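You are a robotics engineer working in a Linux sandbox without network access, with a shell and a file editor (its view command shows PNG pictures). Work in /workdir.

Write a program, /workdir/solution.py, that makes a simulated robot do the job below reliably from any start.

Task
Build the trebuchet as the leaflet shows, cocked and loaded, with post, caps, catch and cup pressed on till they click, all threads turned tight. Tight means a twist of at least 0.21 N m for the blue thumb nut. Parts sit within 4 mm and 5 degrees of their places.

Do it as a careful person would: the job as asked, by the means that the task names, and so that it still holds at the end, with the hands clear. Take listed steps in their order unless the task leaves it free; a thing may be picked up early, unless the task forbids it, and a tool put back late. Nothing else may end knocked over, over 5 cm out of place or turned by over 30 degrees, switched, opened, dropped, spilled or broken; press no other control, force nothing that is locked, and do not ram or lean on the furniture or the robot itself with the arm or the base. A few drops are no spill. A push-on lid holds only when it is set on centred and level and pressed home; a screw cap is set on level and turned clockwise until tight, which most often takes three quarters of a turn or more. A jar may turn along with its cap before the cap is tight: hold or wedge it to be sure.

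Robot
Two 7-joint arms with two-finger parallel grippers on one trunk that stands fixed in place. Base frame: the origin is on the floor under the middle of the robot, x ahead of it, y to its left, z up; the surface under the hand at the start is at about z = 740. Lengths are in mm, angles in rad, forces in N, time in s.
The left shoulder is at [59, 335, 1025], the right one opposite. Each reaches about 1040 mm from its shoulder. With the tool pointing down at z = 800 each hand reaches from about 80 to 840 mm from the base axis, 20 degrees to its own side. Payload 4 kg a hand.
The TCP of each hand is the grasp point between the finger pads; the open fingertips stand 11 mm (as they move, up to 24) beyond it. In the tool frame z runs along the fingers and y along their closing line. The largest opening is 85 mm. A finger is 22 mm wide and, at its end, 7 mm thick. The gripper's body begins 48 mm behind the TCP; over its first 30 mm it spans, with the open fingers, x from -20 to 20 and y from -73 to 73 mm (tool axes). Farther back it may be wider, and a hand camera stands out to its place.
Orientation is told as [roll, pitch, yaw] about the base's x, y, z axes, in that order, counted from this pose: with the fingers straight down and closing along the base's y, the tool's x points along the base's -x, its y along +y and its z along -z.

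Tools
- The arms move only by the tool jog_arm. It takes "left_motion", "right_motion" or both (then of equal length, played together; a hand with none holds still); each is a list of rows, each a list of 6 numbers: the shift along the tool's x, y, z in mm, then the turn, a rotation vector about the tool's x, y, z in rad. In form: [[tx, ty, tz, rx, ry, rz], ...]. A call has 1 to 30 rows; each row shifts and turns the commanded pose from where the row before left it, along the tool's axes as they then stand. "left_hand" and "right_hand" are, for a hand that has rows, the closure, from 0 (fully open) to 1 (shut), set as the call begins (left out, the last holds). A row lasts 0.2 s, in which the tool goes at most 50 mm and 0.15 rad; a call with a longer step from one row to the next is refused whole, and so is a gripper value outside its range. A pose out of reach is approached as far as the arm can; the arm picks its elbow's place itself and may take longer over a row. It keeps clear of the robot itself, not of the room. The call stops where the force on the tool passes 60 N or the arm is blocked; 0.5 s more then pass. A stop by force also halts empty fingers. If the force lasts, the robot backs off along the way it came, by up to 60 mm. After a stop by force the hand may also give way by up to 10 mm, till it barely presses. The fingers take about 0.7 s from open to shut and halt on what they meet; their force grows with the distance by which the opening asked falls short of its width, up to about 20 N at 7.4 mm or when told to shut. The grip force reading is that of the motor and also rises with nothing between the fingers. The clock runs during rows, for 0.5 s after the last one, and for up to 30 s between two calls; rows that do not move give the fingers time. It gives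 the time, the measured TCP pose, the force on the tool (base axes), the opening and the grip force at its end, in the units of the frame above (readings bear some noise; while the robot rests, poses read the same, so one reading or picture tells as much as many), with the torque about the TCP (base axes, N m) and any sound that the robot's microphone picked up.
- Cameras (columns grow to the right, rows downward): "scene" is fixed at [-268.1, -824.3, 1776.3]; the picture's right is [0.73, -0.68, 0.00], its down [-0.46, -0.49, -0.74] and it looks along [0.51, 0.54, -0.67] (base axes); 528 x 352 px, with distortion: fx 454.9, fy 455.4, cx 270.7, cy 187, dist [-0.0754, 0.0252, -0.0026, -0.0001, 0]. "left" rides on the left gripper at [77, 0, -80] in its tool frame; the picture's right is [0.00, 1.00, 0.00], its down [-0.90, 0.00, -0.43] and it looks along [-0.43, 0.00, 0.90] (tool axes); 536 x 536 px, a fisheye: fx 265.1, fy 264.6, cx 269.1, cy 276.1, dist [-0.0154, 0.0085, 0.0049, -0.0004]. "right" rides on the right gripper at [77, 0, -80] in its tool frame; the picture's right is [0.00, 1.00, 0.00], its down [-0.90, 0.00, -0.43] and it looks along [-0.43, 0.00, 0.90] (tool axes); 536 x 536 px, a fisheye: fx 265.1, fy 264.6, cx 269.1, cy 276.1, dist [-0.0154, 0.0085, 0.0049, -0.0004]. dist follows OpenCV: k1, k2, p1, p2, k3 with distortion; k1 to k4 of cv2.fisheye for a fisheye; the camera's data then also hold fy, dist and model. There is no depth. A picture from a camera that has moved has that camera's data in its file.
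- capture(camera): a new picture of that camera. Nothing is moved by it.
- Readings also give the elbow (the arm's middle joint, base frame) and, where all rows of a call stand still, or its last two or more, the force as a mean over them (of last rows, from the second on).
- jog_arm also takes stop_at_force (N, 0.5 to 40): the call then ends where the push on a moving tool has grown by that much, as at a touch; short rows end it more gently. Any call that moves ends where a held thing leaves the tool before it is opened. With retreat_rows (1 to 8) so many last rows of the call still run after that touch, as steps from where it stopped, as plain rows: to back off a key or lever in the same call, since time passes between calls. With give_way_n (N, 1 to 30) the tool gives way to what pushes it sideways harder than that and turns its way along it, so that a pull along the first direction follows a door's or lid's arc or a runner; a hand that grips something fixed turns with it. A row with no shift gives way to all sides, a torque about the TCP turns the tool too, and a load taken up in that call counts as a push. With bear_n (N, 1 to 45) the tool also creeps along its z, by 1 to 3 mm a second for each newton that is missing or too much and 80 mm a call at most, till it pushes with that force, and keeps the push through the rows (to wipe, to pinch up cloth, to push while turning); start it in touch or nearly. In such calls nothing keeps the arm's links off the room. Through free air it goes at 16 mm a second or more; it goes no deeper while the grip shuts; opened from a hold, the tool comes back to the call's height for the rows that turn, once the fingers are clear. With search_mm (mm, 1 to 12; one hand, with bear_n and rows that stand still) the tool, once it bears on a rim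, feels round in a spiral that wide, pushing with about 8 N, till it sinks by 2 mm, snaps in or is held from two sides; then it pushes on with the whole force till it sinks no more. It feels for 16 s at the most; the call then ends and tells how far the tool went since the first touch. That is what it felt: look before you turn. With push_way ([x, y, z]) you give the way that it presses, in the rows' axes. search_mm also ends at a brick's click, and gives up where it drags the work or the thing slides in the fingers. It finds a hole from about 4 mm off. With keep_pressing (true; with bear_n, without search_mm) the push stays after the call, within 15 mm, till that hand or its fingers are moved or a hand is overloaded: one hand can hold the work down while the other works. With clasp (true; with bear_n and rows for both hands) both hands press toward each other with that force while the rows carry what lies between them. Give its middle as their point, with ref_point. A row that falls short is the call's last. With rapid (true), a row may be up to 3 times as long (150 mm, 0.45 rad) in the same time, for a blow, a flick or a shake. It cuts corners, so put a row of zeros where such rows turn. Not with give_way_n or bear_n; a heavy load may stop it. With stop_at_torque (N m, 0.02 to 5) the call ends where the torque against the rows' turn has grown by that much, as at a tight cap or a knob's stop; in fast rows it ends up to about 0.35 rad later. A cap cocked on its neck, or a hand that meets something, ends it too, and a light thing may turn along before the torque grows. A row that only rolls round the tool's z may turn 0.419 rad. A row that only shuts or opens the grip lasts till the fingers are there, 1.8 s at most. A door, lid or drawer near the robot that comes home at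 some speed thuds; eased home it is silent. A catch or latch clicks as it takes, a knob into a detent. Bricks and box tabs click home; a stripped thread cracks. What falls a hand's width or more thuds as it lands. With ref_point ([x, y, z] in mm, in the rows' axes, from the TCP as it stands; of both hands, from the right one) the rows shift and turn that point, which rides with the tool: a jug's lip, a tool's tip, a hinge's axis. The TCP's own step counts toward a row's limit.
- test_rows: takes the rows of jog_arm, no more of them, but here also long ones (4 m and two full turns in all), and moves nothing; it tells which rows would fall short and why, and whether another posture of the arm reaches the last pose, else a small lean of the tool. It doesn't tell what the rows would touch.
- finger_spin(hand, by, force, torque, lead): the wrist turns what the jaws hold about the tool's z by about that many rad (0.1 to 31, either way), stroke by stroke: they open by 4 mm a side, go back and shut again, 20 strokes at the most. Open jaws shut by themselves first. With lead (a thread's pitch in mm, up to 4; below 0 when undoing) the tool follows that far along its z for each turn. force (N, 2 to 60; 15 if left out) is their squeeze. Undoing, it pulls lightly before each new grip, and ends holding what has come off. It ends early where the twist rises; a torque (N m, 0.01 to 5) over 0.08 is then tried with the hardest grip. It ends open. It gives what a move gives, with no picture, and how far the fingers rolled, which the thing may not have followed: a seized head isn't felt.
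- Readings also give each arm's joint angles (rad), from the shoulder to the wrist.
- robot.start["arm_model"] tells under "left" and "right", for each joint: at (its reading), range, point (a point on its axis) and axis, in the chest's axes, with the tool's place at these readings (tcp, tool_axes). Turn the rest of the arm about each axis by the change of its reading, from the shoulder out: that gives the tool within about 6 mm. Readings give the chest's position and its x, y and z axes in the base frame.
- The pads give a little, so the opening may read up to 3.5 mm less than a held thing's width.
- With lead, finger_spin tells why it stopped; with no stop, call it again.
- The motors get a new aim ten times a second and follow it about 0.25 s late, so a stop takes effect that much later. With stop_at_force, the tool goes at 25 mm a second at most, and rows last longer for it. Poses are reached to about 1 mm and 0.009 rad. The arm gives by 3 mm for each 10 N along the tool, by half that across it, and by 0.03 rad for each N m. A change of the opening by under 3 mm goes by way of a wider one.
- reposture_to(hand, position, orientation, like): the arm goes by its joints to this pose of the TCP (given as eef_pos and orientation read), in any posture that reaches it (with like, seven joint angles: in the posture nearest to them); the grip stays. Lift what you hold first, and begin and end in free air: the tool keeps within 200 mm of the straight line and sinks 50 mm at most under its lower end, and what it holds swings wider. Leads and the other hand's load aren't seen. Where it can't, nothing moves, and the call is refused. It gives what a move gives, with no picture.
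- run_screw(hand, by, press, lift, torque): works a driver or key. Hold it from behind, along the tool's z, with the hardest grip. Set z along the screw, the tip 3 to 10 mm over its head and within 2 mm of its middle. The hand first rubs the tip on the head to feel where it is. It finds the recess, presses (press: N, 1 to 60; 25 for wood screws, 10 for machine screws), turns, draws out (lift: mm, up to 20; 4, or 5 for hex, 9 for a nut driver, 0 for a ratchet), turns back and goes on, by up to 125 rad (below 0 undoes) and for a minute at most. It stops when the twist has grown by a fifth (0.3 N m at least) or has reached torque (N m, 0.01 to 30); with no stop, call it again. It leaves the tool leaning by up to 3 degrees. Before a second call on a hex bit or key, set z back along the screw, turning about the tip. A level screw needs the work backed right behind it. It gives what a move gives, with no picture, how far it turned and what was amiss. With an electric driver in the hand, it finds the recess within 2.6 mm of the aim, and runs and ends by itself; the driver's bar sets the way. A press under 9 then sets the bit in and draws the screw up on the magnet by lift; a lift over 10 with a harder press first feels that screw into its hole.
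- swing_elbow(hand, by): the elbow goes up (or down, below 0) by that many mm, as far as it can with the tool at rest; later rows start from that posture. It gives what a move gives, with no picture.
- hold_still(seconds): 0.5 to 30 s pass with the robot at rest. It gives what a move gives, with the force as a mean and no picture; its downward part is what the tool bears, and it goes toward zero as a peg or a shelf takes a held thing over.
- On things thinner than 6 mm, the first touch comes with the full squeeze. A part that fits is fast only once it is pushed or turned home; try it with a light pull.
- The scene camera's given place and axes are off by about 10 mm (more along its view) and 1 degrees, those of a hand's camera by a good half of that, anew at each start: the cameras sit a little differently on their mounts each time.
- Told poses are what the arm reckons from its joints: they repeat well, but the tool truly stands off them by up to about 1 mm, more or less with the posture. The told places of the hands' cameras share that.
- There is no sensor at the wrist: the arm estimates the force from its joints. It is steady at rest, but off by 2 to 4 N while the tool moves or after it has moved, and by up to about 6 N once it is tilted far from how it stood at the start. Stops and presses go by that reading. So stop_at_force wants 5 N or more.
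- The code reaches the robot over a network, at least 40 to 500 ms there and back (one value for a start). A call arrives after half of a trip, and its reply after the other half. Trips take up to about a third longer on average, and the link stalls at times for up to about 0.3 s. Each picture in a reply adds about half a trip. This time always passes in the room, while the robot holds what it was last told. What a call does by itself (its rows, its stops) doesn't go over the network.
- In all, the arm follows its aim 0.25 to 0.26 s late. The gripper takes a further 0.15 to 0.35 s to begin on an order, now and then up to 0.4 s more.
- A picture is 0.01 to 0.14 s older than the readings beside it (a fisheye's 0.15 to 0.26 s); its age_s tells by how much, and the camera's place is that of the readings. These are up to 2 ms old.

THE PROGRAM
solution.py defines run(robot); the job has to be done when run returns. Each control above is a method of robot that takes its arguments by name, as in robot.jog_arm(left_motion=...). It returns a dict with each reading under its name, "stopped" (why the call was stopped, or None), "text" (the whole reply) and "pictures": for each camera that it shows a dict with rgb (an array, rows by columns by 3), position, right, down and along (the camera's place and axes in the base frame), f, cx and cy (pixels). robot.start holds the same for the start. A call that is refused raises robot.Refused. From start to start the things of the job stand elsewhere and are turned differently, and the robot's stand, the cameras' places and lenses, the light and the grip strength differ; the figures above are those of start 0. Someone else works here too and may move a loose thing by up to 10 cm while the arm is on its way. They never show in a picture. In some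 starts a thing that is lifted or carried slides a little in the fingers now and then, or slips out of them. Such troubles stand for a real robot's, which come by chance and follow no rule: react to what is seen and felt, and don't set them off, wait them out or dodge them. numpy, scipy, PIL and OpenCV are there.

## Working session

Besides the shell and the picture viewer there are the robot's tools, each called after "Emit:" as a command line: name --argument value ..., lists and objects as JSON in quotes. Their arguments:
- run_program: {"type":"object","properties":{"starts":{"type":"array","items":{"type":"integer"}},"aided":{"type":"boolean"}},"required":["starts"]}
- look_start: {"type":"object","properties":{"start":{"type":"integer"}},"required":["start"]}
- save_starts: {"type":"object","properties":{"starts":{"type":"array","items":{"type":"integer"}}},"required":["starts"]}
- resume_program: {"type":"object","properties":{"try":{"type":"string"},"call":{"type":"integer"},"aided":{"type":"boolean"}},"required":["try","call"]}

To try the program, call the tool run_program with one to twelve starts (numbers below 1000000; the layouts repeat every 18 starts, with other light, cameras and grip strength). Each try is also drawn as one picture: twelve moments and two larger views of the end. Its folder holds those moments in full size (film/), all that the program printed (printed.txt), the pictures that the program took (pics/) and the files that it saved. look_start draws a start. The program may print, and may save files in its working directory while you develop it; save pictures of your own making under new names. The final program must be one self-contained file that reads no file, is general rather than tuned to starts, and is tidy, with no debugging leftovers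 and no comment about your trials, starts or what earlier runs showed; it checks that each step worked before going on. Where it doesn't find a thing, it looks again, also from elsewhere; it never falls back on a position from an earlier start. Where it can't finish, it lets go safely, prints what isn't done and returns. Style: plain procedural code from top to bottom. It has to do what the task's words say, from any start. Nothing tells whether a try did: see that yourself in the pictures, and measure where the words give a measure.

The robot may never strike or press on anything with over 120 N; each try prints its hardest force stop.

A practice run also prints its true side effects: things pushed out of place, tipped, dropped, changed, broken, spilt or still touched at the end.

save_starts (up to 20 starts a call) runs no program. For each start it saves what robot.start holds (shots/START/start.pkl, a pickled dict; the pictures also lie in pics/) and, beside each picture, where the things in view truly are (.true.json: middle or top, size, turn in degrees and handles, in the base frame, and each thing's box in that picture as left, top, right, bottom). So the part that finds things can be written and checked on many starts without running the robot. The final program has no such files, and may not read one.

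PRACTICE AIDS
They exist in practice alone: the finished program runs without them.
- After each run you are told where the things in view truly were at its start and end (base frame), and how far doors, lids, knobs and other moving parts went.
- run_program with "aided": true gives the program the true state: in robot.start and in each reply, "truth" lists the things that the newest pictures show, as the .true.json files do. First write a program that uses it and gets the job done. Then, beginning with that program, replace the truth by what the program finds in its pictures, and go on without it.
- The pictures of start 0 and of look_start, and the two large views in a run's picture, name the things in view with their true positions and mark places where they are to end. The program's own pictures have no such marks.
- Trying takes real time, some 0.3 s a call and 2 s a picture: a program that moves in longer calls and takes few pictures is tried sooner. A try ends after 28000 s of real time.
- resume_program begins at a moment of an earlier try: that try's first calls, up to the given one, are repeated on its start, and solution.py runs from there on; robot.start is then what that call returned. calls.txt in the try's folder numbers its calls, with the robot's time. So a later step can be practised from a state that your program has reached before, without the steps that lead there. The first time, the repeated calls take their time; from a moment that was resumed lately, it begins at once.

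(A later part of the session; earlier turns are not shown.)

```bash
cd /workdir && cat dev/p5_move.py dev/p6_plan.py
```

```text
# ---------------------------------------------------------------- reach and room
SIDE = dict(left=1, right=-1)
UP = np.array([0, 0, 1.0])
MARGINS = (0, 2, 4, 8, 12, 18)
CORNER = np.array([100.0, -900.0])
AT_EASE = [-0.4, 0.1, 0, 1.8, 0, 1.3, 2.8]


def posture(hand, T):
    """For tool poses: the wrist's distance from the shoulder, its bearing, how far it bends and how far it is wound."""
    z, s = T[..., :3, 2], SIDE[hand]
    arm = T[..., :3, 3] - 309.5 * z - (59, 335 * s, 1025)
    far, way = length(arm), unit(arm)
    along = ((421 ** 2 - 314 ** 2 + far ** 2) / (2 * far))[..., None]
    forearm = unit(arm - way * along - unit(UP - way * way[..., 2:]) * np.sqrt(np.maximum(421 ** 2 - along ** 2, 0)))
    hinge = np.cross(forearm, z) + 0.5 * unit(np.cross(UP, way))
    winding = s * np.arctan2(-(hinge * T[..., :3, 0]).sum(-1), (hinge * T[..., :3, 1]).sum(-1))
    bend = np.arccos(np.clip((forearm * z).sum(-1), -1, 1))
    return far, np.arctan2(arm[..., 1], arm[..., 0]), bend, (winding + 0.4) % (2 * np.pi) - 0.4


def strain(hand, T):
    """A cost for tool poses near the arm's limits; infinite beyond them."""
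    far, _, bend, winding = posture(hand, T)
    able = (far < 718) & (far > 243) & (bend < 1.92) & (winding > 0.05) & (winding < 5.4)
    return np.where(able, np.maximum(far - 690, 0) / 40 + np.maximum(np.abs(winding - 2.7) - 2.2, 0), np.inf)


def upright(p, yaw, lean=(0, 0, 0)):
    return frame(turn(lean) @ rz(yaw) @ DOWN, p)


def lean_and_yaw(hand, T):
    """A tool pose's lean as a rotation vector, and its yaw, counted on as the wrist winds."""
    lean = unit(np.cross(-UP, T[:3, 2])) * np.arccos(np.clip(-T[2, 2], -1, 1))
    level = turn(-lean) @ T[:3, :3] @ DOWN
    _, bearing, _, winding = posture(hand, T)
    near = bearing + SIDE[hand] * winding
    return lean, near + wrap(np.arctan2(level[1, 0], level[0, 0]) - near)


def nearer_hand(p):
    return 'left' if p[1] > 0 else 'right'


def in_reach(hand, p, yaw):
    """A tool pose at p that leans outward just enough to be reached."""
    axis = unit(np.cross(np.array(p) - (59, 335 * SIDE[hand], 0), UP))
    for lean in np.arange(0, 0.8, 0.05):
        T = upright(p, yaw, lean * axis)
        if posture(hand, T)[0] < 700:
            break
    return T


def hand_solids(opening):
    return finger_solids(opening) + [slab(12, 20, -121, -85, -44), slab(18, 14, -116, -85, 80),
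                                     slab(23, 48, -172, -140, 57), drum(39, -180, -104), drum(50, -350, -180)]


@cache
def hand_cloud(closed, opened):
    """Points on the hand with its fingers between two openings. The last column tells the sparse ones."""
    pads = [s for w in (closed + 3, opened) for i, s in enumerate(finger_solids(w)[:10]) if i % 5 < 2]
    pads += [box((-11, s * (closed / 2 + 1.5), tip_reach(closed) - 1), (11, s * (opened / 2 + 7.5), tip_reach(closed)))
             for s in (-1, 1)]
    rest = [s for i, s in enumerate(hand_solids(opened)) if i >= 10 or i % 5 >= 2]
    fine, sparse = solid_points(pads, 5.0), solid_points(rest[:-1], 9.0)
    sparse = np.vstack([sparse[depth_in(sparse + (0, 0, 3), rest) < 0], solid_points(rest[-1:], 25.0)])
    return np.vstack([np.c_[fine, np.zeros(len(fine))], np.c_[sparse, np.ones(len(sparse))]])


def terrain(job, without=None):
    """Maps of the height of all known things, in cells of 2 mm, widened by each of the margins in turn.

    What stands to the left and right of the work area is not known, so it counts as tall."""
    heights, sides = np.zeros((550, 900), np.float32), []
    for t in others_than(job, None):
        pts = apply(t['T'], SHAPES[t['kind']]['skin'])
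        sides += [pts[:, 1].min(), pts[:, 1].max()]
        if t is not without:
            np.maximum.at(heights, cells_at(pts), (pts[:, 2] - TABLE).astype(np.float32))
    if len(sides) > 20:
        y = CORNER[1] + 2 * np.arange(900)
        heights[175:, (y < min(sides) - 125) | (y > max(sides) + 125)] = 200
    maps = [cv2.dilate(heights, cv2.getStructuringElement(cv2.MORPH_ELLIPSE, (r + 1, r + 1))) for r in MARGINS]
    return np.array([TABLE + 0.9 + m + 0.15 * r * (m > 0) for m, r in zip(maps, MARGINS)])


def cells_at(pts):
    i, j = ((pts[:, :2] - CORNER) / 2 + 0.5).astype(int).T
    return np.clip(i, 0, 549), np.clip(j, 0, 899)


def headroom(land, cloud, T):
    """For each margin, how far the cloud could sink from the tool pose T; below 0 it would collide."""
    pts = apply(T, cloud[:, :3])
    level = np.minimum(np.arange(len(MARGINS))[:, None] + cloud[:, 3].astype(int), len(MARGINS) - 1)
    return (pts[:, 2] - 3 * cloud[:, 3] - land[(level,) + cells_at(pts)]).min(1)


# ---------------------------------------------------------------- moving
def command(job, name, **args):
    job['reply'] = getattr(job['robot'], name)(**args)
    job['heard'] += str(job['reply'].get('heard') or '')
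    return job['reply']


def tool(job, hand):
    reply = job['reply']
    return frame(Rotation.from_euler('xyz', reply[hand + '_orientation']).as_matrix() @ DOWN, reply[hand + '_eef_pos'])


def opening(job, hand):
    return job['reply'][hand + '_opening']


def play(job, hand, poses, **options):
    """Sends the tool through these poses, one to a row. False if it was stopped."""
    for first in range(0, len(poses), 30):
        chunk = [job['aim'][hand]] + list(poses[first:first + 30])
        steps = [inv(A) @ B for A, B in zip(chunk[:-1], chunk[1:])]
        rows = [np.r_[S[:3, 3], rotvec(S[:3, :3])].tolist() for S in steps]
        stopped = command(job, 'jog_arm', **{hand + '_motion': rows}, **options)['stopped']
        job['aim'][hand] = tool(job, hand) if stopped or 'bear_n' in options else chunk[-1]
        if stopped:
            return False
    return True


def between(hand, A, B):
    """The straight way from A to B as a function of the share gone, and its length and turn."""
    (lean0, yaw0), (lean1, yaw1) = lean_and_yaw(hand, A), lean_and_yaw(hand, B)

    def way(t):
        return upright(A[:3, 3] + t * (B[:3, 3] - A[:3, 3]), yaw0 + t * (yaw1 - yaw0), lean0 + t * (lean1 - lean0))

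    return way, length(B[:3, 3] - A[:3, 3]), abs(yaw1 - yaw0) + length(lean1 - lean0)


def straight(hand, A, B, step):
    way, far, turned = between(hand, A, B)
    count = int(max(far / step, turned / 0.12)) + 1
    return [way((i + 1) / count) for i in range(count)]


def move(job, hand, T, step, **options):
    return play(job, hand, straight(hand, job['aim'][hand], T, step), **options)


def rise(job, hand, by, step=25.0):
    return move(job, hand, shift(z=by) @ job['aim'][hand], step)


def set_opening(job, hand, width):
    return play(job, hand, [job['aim'][hand]], **{hand + '_hand': float(np.clip(1 - width / 85.2, 0, 1))})


def travel(job, hand, T, above=0.0, part=None, width=None):
    """Takes the tool over all known things to T, or as near above T as it stays that far clear of them.

    A held part is carried low, so that it does not fall far. Empty fingers go to the width on the way."""
    slack = inv(job['aim'][hand]) @ tool(job, hand)
    if length(slack[:3, 3]) > 2 or length(rotvec(slack[:3, :3])) > 0.015:
        job['aim'][hand] = tool(job, hand)
    A, now, land = job['aim'][hand], opening(job, hand), terrain(job, part)
    cloud = hand_cloud(*sorted([round(now), round(width or now)]))
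    if part:
        skin = SHAPES[part['kind']]['skin']
        skin = apply(inv(part['grip']), skin[::len(skin) // 700 + 1])
        cloud = np.vstack([cloud, np.c_[skin, np.zeros(len(skin))]])
    T = shift(z=max(0, above - headroom(land, cloud, T)[2])) @ T
    way, far, turned = between(hand, A, T)
    t = np.linspace(0, 1, int(max(far / 6, turned / 0.05)) + 2)
    z = np.array([P[2, 3] - headroom(land, cloud, P)[-1] for P in map(way, t)]) + (26 if part else 35)
    z = np.maximum(z, np.interp(t, (0, 1), (A[2, 3], T[2, 3])) if not part else min(A[2, 3], T[2, 3]))
    z[0], z[-1] = max(z[0], A[2, 3]), max(z[-1], T[2, 3])
    z = np.minimum(np.maximum.accumulate(z), np.maximum.accumulate(z[::-1])[::-1])
    apart = np.abs(t[:, None] - t) * (length((T - A)[:2, 3]) + 100 * turned)
    z = (z - 1.5 * np.maximum(apart - 10, 0)).max(1)
    step = 24.0 if part else 42.0
    rows = np.r_[0, np.cumsum(np.maximum(np.hypot(length((T - A)[:2, 3]) * t[1], np.diff(z)) / step, turned * t[1] / 0.12))]
    poses = [way(s) for s in np.interp(np.linspace(0, rows[-1], int(rows[-1]) + 2), rows, t)]
    for P, height in zip(poses, np.interp(np.linspace(0, rows[-1], len(poses)), rows, z)):
        P[2, 3] = height
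    if poses[0][2, 3] > A[2, 3] + 1:
        poses = straight(hand, A, poses[0], step / 2) + poses
    if poses[-1][2, 3] > T[2, 3] + 1:
        poses += poses[-1:] + straight(hand, poses[-1], T, step / 2)
    if width is not None and abs(width - now) > 3:
        clear = next(i for i, P in enumerate(poses) if P[2, 3] >= z[0] - 1.01) + 1
        return (play(job, hand, poses[:clear] if clear > 1 else [])
                and play(job, hand, poses[clear - 1:], **{hand + '_hand': float(np.clip(1 - width / 85.2, 0, 1))}))
    return play(job, hand, poses)


def twisted(job, hand, slack):
    return np.any(np.abs(np.subtract(job['reply'][hand + '_joint angles'], AT_EASE)) > slack)


def park(job, hand):
    """Takes a hand up and aside. An arm that is twisted, and so would soon meet a joint's limit, is righted there."""
    place, yaw = [330, 450 * SIDE[hand], 1060], 0.7 * SIDE[hand]
    if length(tool(job, hand)[:3, 3] - place) > 20:
        travel(job, hand, upright(place, yaw), width=85)
    if twisted(job, hand, (0.9, 0.45, 0.9, 1, 1, 1, 1.2)) and length(tool(job, hand)[:3, 3] - place) < 100:
        with suppress(job['robot'].Refused):
            command(job, 'reposture_to', hand=hand, position=place, orientation=[0, 0, yaw], like=AT_EASE)
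        job['aim'][hand] = tool(job, hand)


def take_turn(job, hand):
    """Gets the other hand out of the way, and rights this one's arm if it has got twisted."""
    park(job, 'left' if hand == 'right' else 'right')
    if twisted(job, hand, (1.8, 1.4, 1.5, 2, 1.5, 2, 7)):
        park(job, hand)


def look(job, hand):
    """A picture from the hand's camera, once the arm is at rest."""
    command(job, 'hold_still', seconds=0.5)
    picture = job['robot'].capture(camera=hand)['pictures'][hand]
    return dict(make_view(picture, tool(job, hand), opening(job, hand), job['mount'][hand]), table=job['table'].get(hand))


# ---------------------------------------------------------------- choosing a grip
# For each kind, where the pads may take it: the closing direction, a point between the pads, and the width there.
X, Y, Z = np.eye(3)
PINCHES = dict(
    block=[(X, (0, 0, 15), 30), (Y, (0, 0, 15), 50)],
    tower=[(X, (0, 0, 139), 27.8), (Z, (0, 0, 14.5), 29)],
    tie=[(Y, (x, 0, 4.6), 14) for x in (0, -24, 24)] + [(Z, (0, 0, 4.6), 9.2)],
    post=[(X, (0, 0, 127), 16), (Y, (0, 0, 143), 31), (Y, (0, 0, 100), 16), (X, (0, 0, 65), 16), (Y, (0, 0, 55), 16)],
    arm=[(Y, (-20, 0, 4.6), 16.2), (-Y, (-20, 0, 4.6), 16.2)],
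    catch=[(X, (0, 0, 22), 5.6), (X, (0, 0, 7.4), 22.6), (Y, (0, 0, 7.4), 37.5)],
    cap=[(Y, (0, 0, 7.4), 14.5), (X, (0, 0, 7.4), 34.5), (Z, (0, 0, 7.4), 14.8)],
    disc=[(Y, (0, 0, 4.5), 39.5)],
    nut=[(Y, (0, 0, 7), 29.5)],
    cup=[(Y, (0, 0, 20), 48.6)],
    ball=[(Y, (0, 0, 26), 51.5)])
CROWDING = (np.inf, 15, 1.6, 0.6, 0.2, 0.05, 0)
TO_TAKE, TO_LEAVE = 12, 8
BACK = shift(z=-60)
# Far from the shoulder the fingers may come in a little askew; the part then rolls into line as they shut.
ASKEW = np.array([0, -0.09, 0.09, -0.18, 0.18])
ROLLS = np.array([shift(z=15) @ frame(rx(a)) @ shift(z=-15) for a in ASKEW])


@cache
def grips(kind):
    """Tool poses in a thing's axes that hold it, their widths, and a cost that grows as the pads touch less of it."""
    found, seen = [], []
    for y, point, width in PINCHES[kind]:
        for angle in np.arange(24) * np.pi / 12:
            z = turn(y * angle) @ (X if y[2] else -Z)
            axes = frame(np.c_[np.cross(y, z), y, z], point)
            if any(np.abs(ALIKE[kind] @ axes - other).max((1, 2)).min() < 0.2 for other in seen):
                continue
            seen.append(axes)
            skin = apply(inv(axes), SHAPES[kind]['skin'])
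            face = skin[np.abs(skin[:, 1] - width / 2) < 1.2]
            for across in (0, -6, 6):
                for past in (14, 11, 8, 5.5, 4, 2.7, 1.3, 0, -1.5, -3):
                    touch = past - face[(np.abs(face[:, 0] - across) < 11) & (np.abs(face[:, 2] - past + 19) < 18.5), 2]
                    if len(touch) > 12 and (past > 5 or kind != 'ball'):
                        cost = 0.03 * (abs(across) + abs(point[0])) - 1.2 * np.log(len(touch)) - 0.05 * past + 5 / touch.mean()
                        T = axes @ shift(across, 0, past - tip_reach(width))
                        end_on = kind == 'post' and length((T @ MOUNT)[:2, 3]) < 40
                        found.append((T, width, cost + 1.5 * end_on))
    poses, widths, costs = map(np.array, zip(*found))
    return poses, widths, costs - costs.min()


@cache
def hand_fits(kind, number):
    poses, widths, _ = grips(kind)
    skin = apply(inv(poses[number]), SHAPES[kind]['skin'][::3])
    return depth_in(skin[skin[:, 2] < 30], hand_solids(widths[number] + 1)).max(initial=-1) < 0


def awkwardness(job, hand, poses):
    """A cost for tool poses that lean, strain the arm, or are like one that went wrong before."""
    lean, costs = np.arccos(np.clip(-poses[..., 2, 2], -1, 1)), np.full(poses.shape[:-2], np.inf)
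    tips = poses[..., 2, 3] - 11 * np.abs(poses[..., 2, 0]) + 11 * poses[..., 2, 2]
    able = (lean < 0.87) & (tips > TABLE) & (poses[..., 1, 3] * SIDE[hand] > -260)
    poses = poses[able]
    failures = sum(np.abs((poses - T)[:, :3] * (80, 80, 80, 1)).max((1, 2)) < 30 for T in job['failed'][hand])
    strains = strain(hand, np.array([poses, shift(z=70) @ poses, poses @ BACK]))
    costs[able] = strains.max(0) + 2 * lean[able] ** 2 + 1.5 * failures ** 2
    return costs


def roomiest(land, cloud, poses, costs, limit):
    """The cost and number of the cheapest tool pose, counting how near the hand comes to other things."""
    best = (limit, None)
    for i in np.argsort(costs):
        if costs[i] >= best[0]:
            break
        clear = np.sum(headroom(land, cloud, poses[i]) >= 0)
        if poses[i][2, 2] > -0.99 and clear > 1:
            clear = min(clear, np.sum(headroom(land, cloud, poses[i] @ shift(z=-30)) >= 0))
        if costs[i] + CROWDING[clear] < best[0]:
            best = (costs[i] + CROWDING[clear], i)
    return best


def transfer(job, land, part, start, aims, limit):
    """The cheapest way, under the limit, for one hand to take a thing at the start and leave it at one of the aims.

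    An aim is a pose and the cost of going on from there; the first is the final one. A small part that has tumbled can
    be held only by a corner of the pads, so it had better be stood upright before it is fitted."""
    kind = part['kind']
    poses, widths, costs = grips(kind)
    costs = costs * (1 + part['slips'])
    starts, goals = start @ ALIKE[kind], np.vstack([T @ ALIKE[kind] for T, _ in aims])
    tolls, best = np.repeat([toll for _, toll in aims], len(starts)), dict(cost=limit, hand=None)
    tolls[:len(starts)] = 9 * (tilt(kind, start) > 0.7 and SHAPES[kind]['radius'] < 60)
    rolls = ROLLS[:1] if len(starts) > 20 else ROLLS
    takes = ((starts @ poses[:, None])[:, :, None] @ rolls).reshape(len(poses), -1, 4, 4)
    for hand in SIDE:
        take_costs = awkwardness(job, hand, takes) + np.tile(14 * np.abs(ASKEW[:len(rolls)]), len(starts))
        least = costs + take_costs.min(1)
        able = least < best['cost']
        leave_costs = np.full((len(poses), len(goals)), np.inf)
        leave_costs[able] = awkwardness(job, hand, goals @ poses[able, None]) + tolls
        least += leave_costs.min(1)
        for k in np.argsort(least):
            if least[k] >= best['cost']:
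                break
            w, spare = widths[k], best['cost'] - costs[k]
            take, i = roomiest(land, hand_cloud(w, w + TO_TAKE), takes[k], take_costs[k], spare - leave_costs[k].min())
            if i is None or not hand_fits(kind, k):
                continue
            leave, j = roomiest(land, hand_cloud(w, w + TO_LEAVE), goals @ poses[k], leave_costs[k], spare - take)
            if j is not None:
                best = dict(cost=costs[k] + take + leave, hand=hand, width=w, grip=poses[k], goal=goals[j],
                            final=j < len(starts), start=starts[i // len(rolls)], reach=poses[k] @ rolls[i % len(rolls)])
    return best


def free_spots(job, land, part, goal):
    """A few clear places on the table among the parts, handy for both hands."""
    spots = grid(np.arange(300, 700, 12.0), np.arange(-400, 400, 12.0), [TABLE]).reshape(-1, 3)
    spots = spots[[cv2.pointPolygonTest(job['hull'], (x, y), False) > 0 for x, y, _ in spots]]
    room = 2 * cv2.distanceTransform((land[0] < TABLE + 2).astype(np.uint8), cv2.DIST_L2, 3)[cells_at(spots)]
    tall = 2 * cv2.distanceTransform((land[0] < TABLE + 70).astype(np.uint8), cv2.DIST_L2, 3)[cells_at(spots)]
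    far = np.max([length(spots + 340 * UP - (59, 335 * s, 1025)) for s in SIDE.values()], 0)
    cost = (np.maximum(far - 660, 0) + 4 * np.maximum(SHAPES[part['kind']]['radius'] + 35 - room, 0)
            + np.maximum(110 - tall, 0) + 0.1 * length(spots - (part['T'] + goal)[:3, 3] / 2))
    chosen = []
    for _ in range(3):
        chosen.append(spots[cost.argmin()])
        cost[length(spots - chosen[-1]) < 70] = np.inf
    return chosen


def tilt(kind, T):
    return np.arccos(np.clip((T @ ALIKE[kind])[:, 2, 2].max(), -1, 1))


def plan_for(job, part, goal):
    """The next move for a part: straight to its goal, or first to a free spot where it can be taken better.

    A part that has tumbled may have to be set down there more than once, a quarter turn nearer to upright each time."""
    kind, land, aims = part['kind'], terrain(job, part), [(goal, 0)]
    best = transfer(job, land, part, part['T'], aims, 60)
    if best['cost'] < 3:
        return best
    skin, spots, toll = SHAPES[kind]['skin'][::7], free_spots(job, land, part, goal), 2.5 + 0.5 * part['detours']
    for R in [np.eye(3)] + LOOKS[kind][1]:
        rest, stands = lying(kind, R), []
        if tilt(kind, rest) > tilt(kind, part['T']) + 0.3:
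            continue
        for yaw in np.arange(8) * np.pi / 4:
            if all(turn_between(kind, frame(rz(yaw)) @ rest, T) > 0.1 for T in stands):
                stands.append(frame(rz(yaw)) @ rest)
        stands = [shift(*spot) @ T for spot in spots for T in stands]
        onward = [(T, transfer(job, land, part, T, aims, best['cost'] - toll)) for T in stands
                  if land[(3,) + cells_at(apply(T, skin))].max() < TABLE + 2]
        aims = aims + [(T, plan['cost'] + toll) for T, plan in onward if plan['hand']]
        best = min(best, transfer(job, land, part, part['T'], aims, best['cost']), key=lambda plan: plan['cost'])
    return best
```

```bash
cd /workdir && sed -n 1,270p dev/p7_job.py
```

```text
# ---------------------------------------------------------------- looking round
# Stations for the camera: x and y from the base (y toward the hand's own side), z, and the hand's yaw in degrees.
OUTLOOKS = [(-60, 370, 1010, 30), (-70, 110, 990, 0), (-40, 90, 985, 90), (30, 340, 1020, 130), (-70, 150, 1000, 180)]
CLOSE_UPS = [(-20, 30, 830, 180), (20, 30, 830, 0)]
STOCK = ('base leaflet rack tower tower post arm rest ball cup catch cap cap tie tie nut block block disc disc disc '
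         'ring').split()
WORK_AREA = (330, 580)
GOOD = 0.3


def first(job, kind):
    return next(t for t in job['things'] if t['kind'] == kind)


def unbuilt(job):
    return [t for t in job['things'] if not any(t is part for part in job['built'])]


def tour(job, hand, centre, stations):
    take_turn(job, hand)
    views, s = [], SIDE[hand]
    for x, y, z, yaw in stations:
        travel(job, hand, in_reach(hand, (centre[0] + x, centre[1] + s * y, z), s * np.radians(yaw)), above=20, width=85)
        views.append(look(job, hand))
    return views


def look_everywhere(job):
    return [view for hand in SIDE for view in tour(job, hand, first(job, 'base')['T'][:2, 3], OUTLOOKS)]


def look_round(job, hand, centre, z):
    """Three views of a place from different sides, with the tool at that height."""
    for either in SIDE:
        rise(job, either, max(0, z - job['aim'][either][2, 3]))
    take_turn(job, hand)
    views, bearing = [], np.arctan2(centre[1] - 335 * SIDE[hand], centre[0] - 59)
    for winding in (0.7, 2.7, 4.7)[::1 if posture(hand, job['aim'][hand])[3] < 2.7 else -1]:
        travel(job, hand, in_reach(hand, (centre[0], centre[1], z), bearing + SIDE[hand] * winding), above=40, width=85)
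        views.append(look(job, hand))
    return views


def search_table(job, thing, views):
    """Seeks a thing all over the work area, first where and how it is likeliest to be."""
    kind, centre, near = thing['kind'], first(job, 'base')['T'][:2, 3], dict(tower='rack', rest='arm').get(thing['kind'])
    near = first(job, near)['T'] if near else None
    T, quality = None, 0.0
    if kind == 'leaflet':
        T, quality = find(job, thing, views, centre + (300, 0), (120, 200))
    elif kind == 'tower' and near is not None:
        seeds = [near @ frame(rx(lean), (0, y, 10)) for y in (-35, 35) for lean in np.arange(-3, 4) * 0.05]
        T, quality = judge(job, thing, views, seeds, LEANING)
    elif kind == 'rest' and near is not None:
        T, quality = find(job, thing, views, near[:2, 3], (110, 110))
    for tumbled in (False, True)[:1 + (kind in PINCHES)]:
        if quality < GOOD + 0.1 * tumbled and kind != 'rest':
            T, quality = max((T, quality), find(job, thing, views, centre, WORK_AREA, tumbled), key=merit)
    thing['T'] = T if quality > GOOD - 0.1 * (kind not in PINCHES) else None


def seek(job, thing, centre):
    """Looks for a thing that is not where it was: round the centre, then over the whole table."""
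    thing['T'] = None
    views = thing['views'] = look_round(job, nearer_hand(centre), centre, 950)
    T, quality = find(job, thing, views, centre, (150, 150), tumbled=True)
    if quality < 0.55:
        T, quality = max((T, quality), find(job, thing, views, centre, (150, 150), tumbled=True, props=PROPS), key=merit)
    if quality > GOOD + 0.1:
        thing['T'] = T
    else:
        search_table(job, thing, views + look_everywhere(job))


def spot_base(job, views, centre):
    """Learns how the table's colour looks to each camera, and gives the base's rough pose, or None."""
    for hand in SIDE:
        job['table'][hand] = table_colour(views[hand])
        for view in views[hand]:
            view['table'] = job['table'][hand]
    T, quality = find(job, first(job, 'base'), views['left'] + views['right'], centre, (220, 300))
    return T if quality > 0.08 else None


def learn_mount(job, hand, views, seeds, least):
    """Learns from its views of the base how a hand's camera sits. Gives the edges' support, or 0 if under the least."""
    support, mount, T = max([calibrate(views, T) for T in seeds], key=lambda found: found[0])
    if support < least:
        return 0.0
    job['mount'][hand], first(job, 'base')['T'] = mount, T
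    for view in views:
        view['cam'] = view['tool'] @ mount
    return support


def survey(job):
    """Finds the base, the cameras' places and all other things. It begins anew if the views of the base disagree."""
    base, centre, pictures = first(job, 'base'), np.array([550.0, 0]), job['robot'].start['pictures']
    T = spot_base(job, {hand: [make_view(pictures[hand], tool(job, hand), opening(job, hand), MOUNT)] for hand in SIDE}, centre)
    park(job, 'left')
    for _ in range(4):
        centre = centre if T is None else T[:2, 3]
        views = {hand: tour(job, hand, centre, OUTLOOKS) for hand in SIDE}
        for thing in job['things']:
            thing['T'] = None
        T = spot_base(job, views, centre)
        support = {hand: T is not None and learn_mount(job, hand, views[hand], [T, T @ frame(HALF)], 0.45) for hand in SIDE}
        if not all(support.values()):
            continue
        job['top'] = table_top(views['left'] + views['right'])
        for thing in job['things'][1:]:
            search_table(job, thing, views['left'] + views['right'])
        job['hull'] = cv2.convexHull(np.array([middle(t)[:2] for t in others_than(job, None)], np.float32))
        if all(learn_mount(job, hand, views[hand] + tour(job, hand, base['T'][:2, 3], CLOSE_UPS), [base['T']],
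                           support[hand] - 0.1) for hand in ('right', 'left')):
            return True
    return False


def base_in_view(job, view, T=None):
    """Whether the view shows the base at T or where it was. If so its pose is renewed, with all that is built on it."""
    base, form = first(job, 'base'), SHAPES['base']
    T = base['T'] if T is None else T
    blockers = solids_of([t for t in unbuilt(job) if t is not base and t['T'] is not None])
    blockers += placed(solids_of(job['built']), T @ inv(base['T']))
    T = fit([view], form, T, (3, 3, 0.3, 5e-4, 5e-4, 0.02), blockers)[0]
    if min(sharpness(view, form, T, blockers, T[:3, i]) for i in (0, 1)) < 0.48:
        return False
    change = frame(rz(np.arctan2(T[1, 0], T[0, 0])), (T[0, 3], T[1, 3], TABLE)) @ inv(base['T'])
    for thing in [base] + job['built']:
        thing['T'] = change @ thing['T']
    return True


def seek_base(job, hand):
    """Finds the base anew, in case it has been moved."""
    base = first(job, 'base')
    views = look_round(job, hand, base['T'][:2, 3], max([900] + [middle(part)[2] + 130 for part in job['built']]))
    T, _ = find(dict(job, things=unbuilt(job)), base, views, base['T'][:2, 3], (140, 140))
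    if T is not None:
        T = T if T[:2, 0] @ base['T'][:2, 0] > 0 else T @ frame(HALF)
        any(base_in_view(job, view, T) for view in views)


# ---------------------------------------------------------------- taking a part
def aimed(job, hand, T):
    """What to ask for so that the tool, which stands a little off its aim, comes to T."""
    now, aim = tool(job, hand), job['aim'][hand]
    return frame(aim[:3, :3] @ now[:3, :3].T @ T[:3, :3], T[:3, 3] + (aim - now)[:3, 3])


def arrived(job, hand):
    miss = inv(job['aim'][hand]) @ tool(job, hand)
    return length(miss[:3, 3]) < 5 and length(rotvec(miss[:3, :3])) < 0.04


def holds(job, hand, width):
    return abs(opening(job, hand) - width + 0.5) < min(4.0, 0.45 * width)


def let_go(job, hand, width):
    set_opening(job, hand, width)
    move(job, hand, job['aim'][hand] @ shift(z=-15), 5)
    move(job, hand, job['aim'][hand] @ shift(z=-45), 15)
    job['held'] = None


def back_off(job, hand, tried):
    """Withdraws from a tool pose that didn't work, and notes it."""
    job['failed'][hand].append(tried)
    job['aim'][hand] = tool(job, hand)
    move(job, hand, job['aim'][hand] @ shift(z=-40), 12)
    return False


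def take(job, part, plan):
    """Takes a part up as planned. False if it is not in the hand, and has to be planned for anew."""
    hand, grip, width, kind = plan['hand'], plan['reach'], plan['width'], part['kind']
    sigma = LEANING if kind in ('tower', 'arm') or 0.03 < tilt(kind, part['T']) < 1.5 else FLAT
    part['T'] = plan['start']
    take_turn(job, hand)
    if not (travel(job, hand, part['T'] @ grip @ BACK, above=8, width=width + TO_TAKE) and arrived(job, hand)):
        back_off(job, hand, part['T'] @ grip)
        park(job, hand)
        return False
    views = [look(job, hand)]
    T, quality = judge(job, part, views, [part['T']], sigma)
    if quality < (GOOD if part['views'] else 0.45):
        if part['views']:
            job['failed'][hand].append(part['T'] @ grip)
        seek(job, part, middle(part))
        return False
    blockers = solids_of(others_than(job, part))
    if kind == 'cap':
        T = roll_of_cap(views + part['views'], T, blockers)
    change, part['T'] = inv(part['T'] @ grip) @ T @ grip, T
    if length(change[:3, 3]) > 6 or length(rotvec(change[:3, :3])) > 0.12:
        return False

    target = aimed(job, hand, part['T'] @ grip)
    move(job, hand, target @ BACK, 12)
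    move(job, hand, target, 5, stop_at_force=8)
    if length((tool(job, hand) - part['T'] @ grip)[:3, 3]) > 3.5:
        return back_off(job, hand, part['T'] @ grip)
    views.append(look(job, hand))
    T, _ = fit(views, SHAPES[kind], part['T'], sigma, blockers, (4, 2.5, 1.5, 1.5))
    if likeness(views[1:], kind, T, blockers, fit(views[1:], SHAPES[kind], T, sigma, blockers, (1.5,))[1]) < 0.2:
        return back_off(job, hand, part['T'] @ grip)
    part['T'] = T
    if abs((inv(tool(job, hand)) @ T @ grip)[1, 3]) > 1.2:
        move(job, hand, aimed(job, hand, T @ grip), 2, stop_at_force=8)
    set_opening(job, hand, 0)
    command(job, 'hold_still', seconds=0.5)

    off, closing = inv(grip) @ inv(T) @ tool(job, hand), tool(job, hand)[:3, 1]
    part['grip'] = plan['grip'] @ frame(ry(rotvec(off[:3, :3])[1]), off[:3, 3] * (1, 0, 1))
    job['held'], part['views'] = plan, []
    if holds(job, hand, width):
        move(job, hand, shift(*20 * unit(UP - closing * closing[2])) @ job['aim'][hand], 2.5)
    if not holds(job, hand, width):
        job['failed'][hand].append(T @ grip)
        part['slips'] += 1
        let_go(job, hand, width + TO_TAKE)
    return job['held'] is not None


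def see_in_hand(job, part, view):
    """The grip on a held part, which may have slid or swung between the pads. None if it is not seen there."""
    form, here = SHAPES[part['kind']], view['tool']
    down, axes, T = -unit(UP - here[:3, 1] * here[2, 1]), here @ shift(z=15), here @ inv(part['grip'])
    blockers = solids_of(others_than(job, part))

    def attempt(T):
        return fit([view], form, T, (0.3, 0.6, 0.5, 0.02, 0.006, 0.02), blockers, (4, 2.5, 1.5, 1.5), axes)

    skin = apply(inv(part['grip']), form['skin'])
    slides = np.arange(-10, min(25, tip_reach(job['held']['width']) - skin[np.abs(skin[:, 0]) < 11, 2].min()), 0.5)
    scores = [sharpness(view, form, shift(*d * down) @ T, blockers, down) - max(0.005 * d, -0.015 * d) for d in slides]
    T, support = attempt(shift(*slides[np.argmax(scores)] * down) @ T)
    for _ in range(8):
        near = [frame(R(s * a / form['radius'])) for s in (-1, 1) for R, a in ((ry, 2), (ry, 5), (rx, 2))]
        near += [shift(by) for by in (-5, -2, 2, 5)] + [shift(z=by) for by in (-2, 2)]
        better = max([attempt(axes @ D @ inv(axes) @ T) for D in near], key=merit)
        if better[1] < support + (0.03 if support < 0.55 else 0.12):
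            break
        T, support = better
    part['T'] = T
    return inv(T) @ here if support > 0.42 or likeness([view], part['kind'], T, blockers, support) > 0.15 else None


# ---------------------------------------------------------------- putting a part in its place
# The leaflet's steps: the part, its place on the base, and the number of the step whose part it sits on.
STEPS = [
    ('block', shift(146.3, 0, 15.2), None), ('block', shift(-146.3, 0, 15.2), None),
    ('tower', shift(-50, 35, 15.2), None), ('tower', shift(-50, -35, 15.2), None),
    ('tie', frame(rz(np.pi / 2), (-101.2, 0, 45)), None), ('tie', frame(rz(np.pi / 2), (1.2, 0, 45)), None),
    ('post', shift(95, 0, 15.2), None),
    ('arm', shift(15, 0, 160.3), None),
    ('catch', shift(95, 0, 160), 6), ('cap', shift(-50, 35, 165), 2), ('cap', shift(-50, -35, 165), 3),
    ('disc', shift(-115, 0, 172.7), 7), ('disc', shift(-115, 0, 181.7), 7), ('disc', shift(-115, 0, 190.7), 7),
    ('nut', shift(-115, 0, 207.2), 7),
    ('cup', shift(150.3, 0, 169.3), 7),
    ('ball', shift(150.3, 0, 188), 15)]
CLICKS = ('post', 'catch', 'cap', 'cup')
NUT_HOME = ('nut', shift(-115, 0, 199.8), 7)


def seat_in_view(job, view, step):
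    """Where a step's part belongs, going by the base and by what it sits on as this view shows that."""
    _, place, on = step
```

```bash
cd /workdir && sed -n 271,530p dev/p7_job.py; cat dev/hooks.py
```

```text
    base = first(job, 'base')['T']
    seat = base @ place
    if on is None:
        return seat
    under, start = job['built'][on], base @ STEPS[on][1]
    form = SHAPES[under['kind']]
    near = length(apply(start, form['pts']) - seat[:3, 3]) < 50
    form = dict(form, pts=form['pts'][near], tan=form['tan'][near],
                rods=[rod for rod in form['rods'] if length(apply(start, rod[0]) - seat[:3, 3]) < 50])
    T, support = fit([view], form, start, (1.5, 1.5, 0.02, 1e-4, 1e-4, 1e-4), solids_of(others_than(job, under)),
                     (4, 2.5, 1.5, 1.5))
    return shift(*(T - start)[:3, 3]) @ seat if support > 0.3 else seat


def line_up(job, part, plan, step, height):
    """Brings the held part to that height right over its goal. Gives the tool's pose with the part at the goal.

    Gives None if the part is lost or hangs too crooked, or if the base is not where it was."""
    hand = plan['hand']
    alike = step and inv(first(job, 'base')['T'] @ step[1]) @ plan['goal']
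    for _ in range(3):
        view = look(job, hand)
        grip = see_in_hand(job, part, view) if holds(job, hand, plan['width']) else None
        if grip is None:
            return None
        if step:
            if not base_in_view(job, view) or length(rotvec((inv(grip) @ plan['grip'])[:3, :3])) > 0.3:
                return None
            plan['goal'] = seat_in_view(job, view, step) @ alike
        target = aimed(job, hand, plan['goal'] @ grip)
        way = (shift(z=height) @ target - job['aim'][hand])[:3, 3]
        move(job, hand, shift(z=height + max(0, -way[2] - 25)) @ target, 8)
        if length(way[:2]) < 5 and way[2] > -40:
            break
    return plan['goal'] @ grip


def press(job, hand, force, **options):
    job['aim'][hand] = tool(job, hand)
    play(job, hand, [job['aim'][hand]] * 4, bear_n=force, push_way=(-job['aim'][hand][2, :3]).tolist(), **options)


def press_in(job, hand, seated, rim, clicks, feel_round):
    """Presses a part that has touched down on toward the tool pose seated, and gives the height that is left.

    From the height rim upward the part has not entered its place; it is then not pressed hard."""
    def high():
        return (tool(job, hand) - seated)[2, 3]

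    def home():
        return 'snap' in job['heard'] if clicks else high() < 1.5

    if not home():
        press(job, hand, 8)
    if feel_round and not home() and high() > rim:
        press(job, hand, 8, search_mm=3)
    if clicks and not home():
        press(job, hand, 13)
    if clicks and not home() and high() < rim:
        press(job, hand, 17)
    return high()


def put(job, part, plan, step=None):
    """Carries the held part to its goal, lowers it and lets it go. False if it doesn't get there."""
    hand, width, skin = plan['hand'], plan['width'], SHAPES[part['kind']]['skin']
    entry = max(0, -headroom(terrain(job, part), np.c_[skin, np.zeros(len(skin))], plan['goal'])[1])
    if not (travel(job, hand, shift(z=entry + 24) @ plan['goal'] @ part['grip'], part=part) and arrived(job, hand)):
        return False
    job['heard'] = ''
    for tries in range(4):
        seated = line_up(job, part, plan, step, entry + 12)
        if seated is None:
            return False
        slid = max(0, (seated - plan['goal'] @ part['grip'])[2, 3])
        move(job, hand, shift(z=-slid - 2) @ aimed(job, hand, seated), 2.5, stop_at_force=6)
        if not holds(job, hand, width):
            return False
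        high = press_in(job, hand, seated, max(2.5, entry - 3 - slid), step and part['kind'] in CLICKS, step and tries > 0)
        if 'snap' in job['heard'] or high < 2.5 or high + slid < (entry - 3) / (1 if tries else 3):
            part['T'] = shift(z=max(high, 0)) @ plan['goal']
            let_go(job, hand, width + TO_LEAVE)
            return True
        rise(job, hand, max(entry + 16 - high, 6), 4)
    return False


def set_down(job):
    """Lowers what a hand still holds till it touches something, and lets it go there."""
    if job['held']:
        hand, width = job['held']['hand'], job['held']['width']
        if holds(job, hand, width):
            move(job, hand, shift(z=TABLE - job['aim'][hand][2, 3]) @ job['aim'][hand], 5, stop_at_force=6)
        let_go(job, hand, width + TO_LEAVE)


def push_home(job, hand, part):
    """Presses a part down with the shut fingertips till it clicks."""
    take_turn(job, hand)
    job['heard'] = ''
    top = apply(part['T'], (0, 0, np.ptp(SHAPES[part['kind']]['skin'][:, 2])))
    travel(job, hand, in_reach(hand, top + 6 * UP, lean_and_yaw(hand, job['aim'][hand])[1]) @ shift(z=-tip_reach(0)), width=0)
    for force in (10, 20, 30):
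        if 'snap' not in job['heard']:
            press(job, hand, force)
    rise(job, hand, 60, 12)


def perches(kind, seat):
    """Poses in which a part may have stuck on the way into its seat: too high, or aslant."""
    slants = [seat @ frame(R(a)) for R in (rx, ry) for a in (-0.25, -0.12, 0.12, 0.25)]
    return [shift(z=z) @ seat for z in (0, 5, 10, 17)] + [shift(z=lowest(kind, seat) - lowest(kind, T)) @ T for T in slants]


def in_place(kind, T, seat):
    off = apply(T, SHAPES[kind]['middle']) - apply(seat, SHAPES[kind]['middle'])
    return off[2] < 2.5 and length(off[:2]) < 4


def is_seated(job, hand, part, step, felt):
    """Looks whether a part that has been let go sits in its place; unless it was felt to, also from another side.

    If it doesn't, its pose is what the views show, or None. A disc must show plainly: the one under it is much like it."""
    kind, views = part['kind'], [look(job, hand)]
    base_in_view(job, views[0])
    seat = max(seat_in_view(job, views[0], step) @ ALIKE[kind], key=lambda T: np.trace(T[:3, :3].T @ part['T'][:3, :3]))
    T, quality = judge(job, part, views, [seat], SEATED)
    if not (felt and quality > GOOD and in_place(kind, T, seat)):
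        winding, yaw = posture(hand, job['aim'][hand])[3], lean_and_yaw(hand, job['aim'][hand])[1]
        yaw += SIDE[hand] * np.sign(2.7 - winding) * 1.4
        travel(job, hand, in_reach(hand, seat[:3, 3] + SHAPES[kind]['middle'] + 60 * UP, yaw), above=20, width=85)
        views.append(look(job, hand))
        T, quality = judge(job, part, views, [seat], SEATED)
        T, quality = max((T, quality + 0.05), judge(job, part, views, [part['T']] + perches(kind, seat), FREE), key=merit)
        if quality < (GOOD if felt else 0.58 if kind == 'disc' else 0.42):
            part['T'] = None
            return False
        if not (in_place(kind, T, seat) and (felt or tilt(kind, T) < 0.15)):
            part['T'] = T
            return False
    part['T'] = first(job, 'base')['T'] @ step[1]
    return True


def tighten(job, nut):
    """Turns the nut down the stud till it is tight. The twist pushes the arm aside, so the fingers then centre it."""
    width = PINCHES['nut'][0][2]
    hand = nearer_hand(middle(nut))
    take_turn(job, hand)
    for _ in range(3):
        base = first(job, 'base')['T']
        target = min([upright(nut['T'][:3, 3] + (tip_reach(width) + 2.5) * UP, np.arctan2(base[1, 0], base[0, 0]) + yaw)
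                      for yaw in (0, np.pi)], key=lambda T: abs(posture(hand, T)[3] - 2.7))
        travel(job, hand, target @ shift(z=-35), above=8, width=width + TO_TAKE)
        if not base_in_view(job, look(job, hand)):
            seek_base(job, hand)
            continue
        target[:2, 3] = (first(job, 'base')['T'] @ NUT_HOME[1])[:2, 3]
        move(job, hand, aimed(job, hand, target), 5, stop_at_force=8)
        turned, rises = 0.0, 0
        while rises < 2 and turned < 60:
            reply = command(job, 'finger_spin', hand=hand, by=3.0 if rises else 20.0, force=60 if rises else 20, lead=1.25,
                            torque=0.29 if rises else 0.25)
            turned += reply['fingers rolled'] + 0.3
            rises = rises + 1 if 'rose' in str(reply['stopped']) else 0
        job['aim'][hand] = tool(job, hand)
        sunk = shift(z=(job['aim'][hand] - target)[2, 3])
        nut['T'] = sunk @ nut['T']
        move(job, hand, sunk @ target, 5)
        move(job, hand, aimed(job, hand, sunk @ target), 5)
        set_opening(job, hand, 0)
        let_go(job, hand, width + TO_TAKE)
        if is_seated(job, hand, nut, NUT_HOME, 30 < turned < 45) and rises == 2:
            return True
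        if nut['T'] is None:
            break
    return False


# ---------------------------------------------------------------- the job
def next_move(job, step):
    """The loose part that is easiest to bring to the step's place, or None, and the plan for it unless it is there."""
    kind, seat = step[0], first(job, 'base')['T'] @ step[1]
    loose = [t for t in unbuilt(job) if t['kind'] == kind]
    if all(t['T'] is None for t in loose):
        search_table(job, loose[0], look_everywhere(job))
    loose = [t for t in loose if t['T'] is not None]
    for part in loose:
        if in_place(kind, part['T'], seat) and turn_between(kind, part['T'], seat) < 0.15:
            return part, None
    return min([(t, plan_for(job, t, seat)) for t in loose], key=lambda pair: pair[1]['cost'], default=(None, None))


def mount_part(job, part, plan, step):
    """Brings the held part to where the plan says, or else back. True if it then sits in the step's place."""
    hand, start, clicks = plan['hand'], part['T'], part['kind'] in CLICKS
    down = put(job, part, plan, step if plan['final'] else None)
    if not down and holds(job, hand, plan['width']):
        job['failed'][hand].append(plan['goal'] @ plan['grip'])
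        if put(job, part, dict(plan, goal=start)):
            seek_base(job, hand)
            return False
    if down and not plan['final']:
        part['detours'] += 1
        return False
    centre = tool(job, hand)[:3, 3]
    set_down(job)
    if down or plan['final'] and length((centre - plan['goal'][:3, 3])[:2]) < 60:
        part['T'] = part['T'] if down else plan['goal']
        felt = 'snap' in job['heard'] if clicks else down and (part['T'] - plan['goal'])[2, 3] < 3.5
        seated = is_seated(job, hand, part, step, felt)
        if clicks and not felt and (down or seated) and part['T'] is not None and tilt(part['kind'], part['T']) < 0.15:
            push_home(job, hand, part)
            seated = is_seated(job, hand, part, step, seated or 'snap' in job['heard'])
        if seated or part['T'] is not None:
            return seated
    seek(job, part, centre)
    return False


def build(job, step):
    """Does one step of the leaflet. False if it can't be done."""
    misses = 0
    for _ in range(24):
        part, plan = next_move(job, step)
        if part is None:
            return False
        if plan and not (plan['hand'] and take(job, part, plan)):
            misses += 1
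            if part['T'] is not None and (misses % 3 == 0 or not plan['hand']):
                seek(job, part, middle(part))
        elif not plan or mount_part(job, part, plan, step):
            if not plan and part['kind'] in CLICKS:
                push_home(job, nearer_hand(middle(part)), part)
            job['built'].append(part)
            return part['kind'] != 'nut' or tighten(job, part)
    return False


def run(robot):
    job = dict(robot=robot, reply=robot.start, heard='', held=None, built=[], table={}, top=slab(3000, 3000, 0, TABLE),
               mount=dict(left=MOUNT, right=MOUNT), failed=dict(left=[], right=[]),
               things=[dict(kind=kind, T=None, views=[], detours=0, slips=0) for kind in STOCK])
    job['aim'] = {hand: tool(job, hand) for hand in SIDE}
    done = 0
    try:
        if survey(job):
            while done < len(STEPS) and build(job, STEPS[done]):
                done += 1
    except robot.Refused as refusal:
        print('The robot refused a call:', refusal)
    with suppress(robot.Refused):
        set_down(job)
        for hand in SIDE:
            park(job, hand)
    print('Not done: ' + ', '.join(step[0] for step in STEPS[done:]) if done < len(STEPS) else 'The trebuchet is built.')


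# ---- development hooks
import pickle, time, traceback, sys, copy
np.set_printoptions(precision=1, suppress=True, linewidth=200)
_N = dict(look=0, call=0, truth=[], job=None, t0=time.time())
_LOG = open('log.txt', 'w')
_KIND = {'ballast block': ('block', 15), 'tower frame': ('tower', 80), 'cross tie': ('tie', 4.5), 'throwing arm': ('arm', 27), 'counterweight disc': ('disc', 4.5), 'contest ball': ('ball', 26), 'bearing cap': ('cap', 7.4), 'catch post': ('post', 77.3), 'arm catch': ('catch', 14.3), 'blue thumb nut': ('nut', 7), 'throwing cup': ('cup', 14), 'trebuchet base': ('base', 19.4)}
def _p(T): return 'None' if T is None else f"{T[:3, 3]} y{np.degrees(np.arctan2(T[1, 0], T[0, 0])):.0f} t{np.degrees(np.arccos(np.clip(abs(T[2, 2]), -1, 1))):.1f}"
def _log(*a):
    j = _N['job']; print(f"[{j['reply']['clock']:.0f}s c{_N['call']} v{_N['look']}]", *a, file=_LOG); _LOG.flush()
def _err(kind, T):
    if T is None: return ''
    c = apply(T, SHAPES[kind]['middle']); tr = [t for t in _N['truth'] if _KIND.get(t['name'], ('',))[0] == kind]
    if not tr: return ''
    t = min(tr, key=lambda t: length(t['centre'] - c)); return f"err{c - t['centre']}" + (f" tilt{t['tilt']}" if t['tilt'] else '')
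def _state(job):
    return dict(things=[dict(t, views=[]) for t in job['things']], built=[next(i for i, t in enumerate(job['things']) if t is b) for b in job['built']],
                **{k: job.get(k) for k in ('mount', 'table', 'hull', 'failed', 'aim', 'top')})
def _wrap(name):
    def deco(f):
        g = globals()[name]; globals()[name] = lambda *a, **k: f(g, *a, **k)
    return deco
@_wrap('command')
def _(g, job, name, **args):
    _N['job'] = job; r = g(job, name, **args); _N['call'] += 1
    s = r['stopped'] or ''
    if r.get('heard') or s and 'changed by as much' not in s or name in ('finger_spin', 'reposture_to') or 'fell short' in r['text'] or 'search_mm' in args:
        x = [l for l in r['text'].split('\n') if l and not l.startswith(('left_', 'right_', 'chest', 'clock', 'left joints', 'right joints'))]
        _log('   >', name, {k: v for k, v in args.items() if 'motion' not in k and k != 'push_way'}, ' | '.join(x)[:260])
    return r
def look(job, hand):
    command(job, 'hold_still', seconds=0.5); r = job['robot'].capture(camera=hand); _N['call'] += 1; _N['look'] += 1; _N['truth'] = r.get('truth', [])
    pickle.dump(dict(pic=r['pictures'][hand], hand=hand, truth=_N['truth'], state=_state(job), call=_N['call'], r={k: v for k, v in job['reply'].items() if k not in ('pictures', 'truth', 'text')}), open(f"v{_N['look']:03d}.pkl", 'wb'))
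    for t in _N['truth']:
        seen = _N.setdefault('seen', {}).setdefault(t['name'], []); c = np.array(t['centre'])
        if not any(length(c - s) < 4 for s in seen):
            if seen and not job.get('busy') == t['name'] and c[2] < 900 and length(c - tool(job, hand)[:3, 3]) > 110 and not any(length(c - middle(b)) < 20 for b in job['built']): _log('TRUTH', t['name'], c, t['yaw'], t['tilt'])
            seen.append(c)
    view = make_view(r['pictures'][hand], tool(job, hand), opening(job, hand), job['mount'][hand]); view['table'] = job['table'].get(hand)
    return view
@_wrap('learn_mount')
def _(g, job, hand, views, seeds, least):
    q = g(job, hand, views, seeds, least); m = job['mount'][hand]
    _log('cal', hand, len(views), round(q, 2), 'REVIEW' * (not q), m[:3, 3] - MOUNT[:3, 3], np.degrees(rotvec(m[:3, :3] @ MOUNT[:3, :3].T)), _p(first(job, 'base')['T']))
    return q
@_wrap('judge')
def _(g, job, thing, views, seeds, sigma):
    _N['job'] = job; T, q = g(job, thing, views, seeds, sigma); _log('  judge', thing['kind'], len(views), len(seeds), f'q{q:.2f}', _p(T), _err(thing['kind'], T) if len(views) < 4 else ''); return T, q
@_wrap('take')
def _(g, job, part, plan):
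    P = plan['start'] @ plan['reach']; job['busy'] = {v[0]: k for k, v in _KIND.items()}[part['kind']]
    _log('TAKE', part['kind'], plan['hand'], f"cost{plan['cost']:.1f} w{plan['width']} tips{apply(plan['grip'], (0, 0, tip_reach(plan['width'])))}", _p(P), '' if plan['final'] else 'RELAY ' + _p(plan['goal']))
    ok = g(job, part, plan); _log('  taken' if ok else '  NOT TAKEN', opening(job, plan['hand']), (inv(plan['grip']) @ part['grip'])[:3, 3] if ok else ''); return ok
@_wrap('see_in_hand')
def _(g, job, part, view):
    was = part['grip']; n = g(job, part, view)
    if n is None: _log('  inhand NOFIT'); return n
    s = fit([view], SHAPES[part['kind']], part['T'], (.01, .01, .01, 1e-4, 1e-4, 1e-4), solids_of(others_than(job, part)), (1.5,))[1]
    _log('  inhand', f's{s:.2f}', apply(inv(n), was[:3, 3]), np.degrees(rotvec(inv(n)[:3, :3] @ was[:3, :3])), _err(part['kind'], part['T'])); return n
@_wrap('seat_in_view')
def _(g, job, view, step):
    T = g(job, view, step); d = (inv(first(job, 'base')['T'] @ step[1]) @ T)[:3, 3]
    if length(d) > 1.5: _log('  seat', d)
    return T
@_wrap('base_in_view')
def _(g, job, view, T=None):
    B = first(job, 'base')['T']; ok = g(job, view, T); d = (first(job, 'base')['T'] - B)[:2, 3]
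    if not ok or length(d) > 1.5: _log('  base', d if ok else 'NOFIT', _err('base', first(job, 'base')['T']))
    return ok
@_wrap('aimed')
def _(g, job, hand, T):
    _N['want'] = T; return g(job, hand, T)
@_wrap('move')
def _(g, job, hand, T, step, **o):
    ok = g(job, hand, T, step, **o); W = _N.get('want', T)
    if 'stop_at_force' in o: _log('  down', 'free' if ok else 'TOUCH', (tool(job, hand) - W)[:3, 3], f'r{np.degrees(length(rotvec(tool(job, hand)[:3, :3] @ W[:3, :3].T))):.1f} F', np.array(job['reply'][hand + '_force']))
    return ok
@_wrap('press')
def _(g, job, hand, force, **o):
    A = tool(job, hand); g(job, hand, force, **o); _log('  press', force, o, (tool(job, hand) - A)[:3, 3], 'F', np.array(job['reply'][hand + '_force']))
for _name in ('put', 'is_seated', 'tighten', 'seek', 'back_off', 'seek_base', 'push_home'):
    @_wrap(_name)
    def _(g, *a, _name=_name):
        r = g(*a)
        if _name != 'search_table' and (r is not True and r is not np.True_ or _name != 'put'): _log(_name.upper(), r)
        return r
@_wrap('run')
def _(g, robot):
    for h in robot.start.get('pictures', {}).keys() & SIDE.keys(): pickle.dump(dict(pic=robot.start['pictures'][h], hand=h, truth=robot.start.get('truth'), r={k: v for k, v in robot.start.items() if k not in ('pictures', 'truth', 'text')}), open(h[0] + 's.pkl', 'wb'))
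    for t in robot.start.get('truth') or []: _N.setdefault('seen', {}).setdefault(t['name'], []).append(np.array(t['centre']))
    try: g(robot)
    except Exception: print(traceback.format_exc()[-300:]); _log(traceback.format_exc())
    _log('real built', len(_N['job']['built']))
    print('real', round(time.time() - _N['t0']), 'cpu', round(time.process_time()), 'sim', _N['job']['reply']['clock'], 'looks', _N['look'])
```

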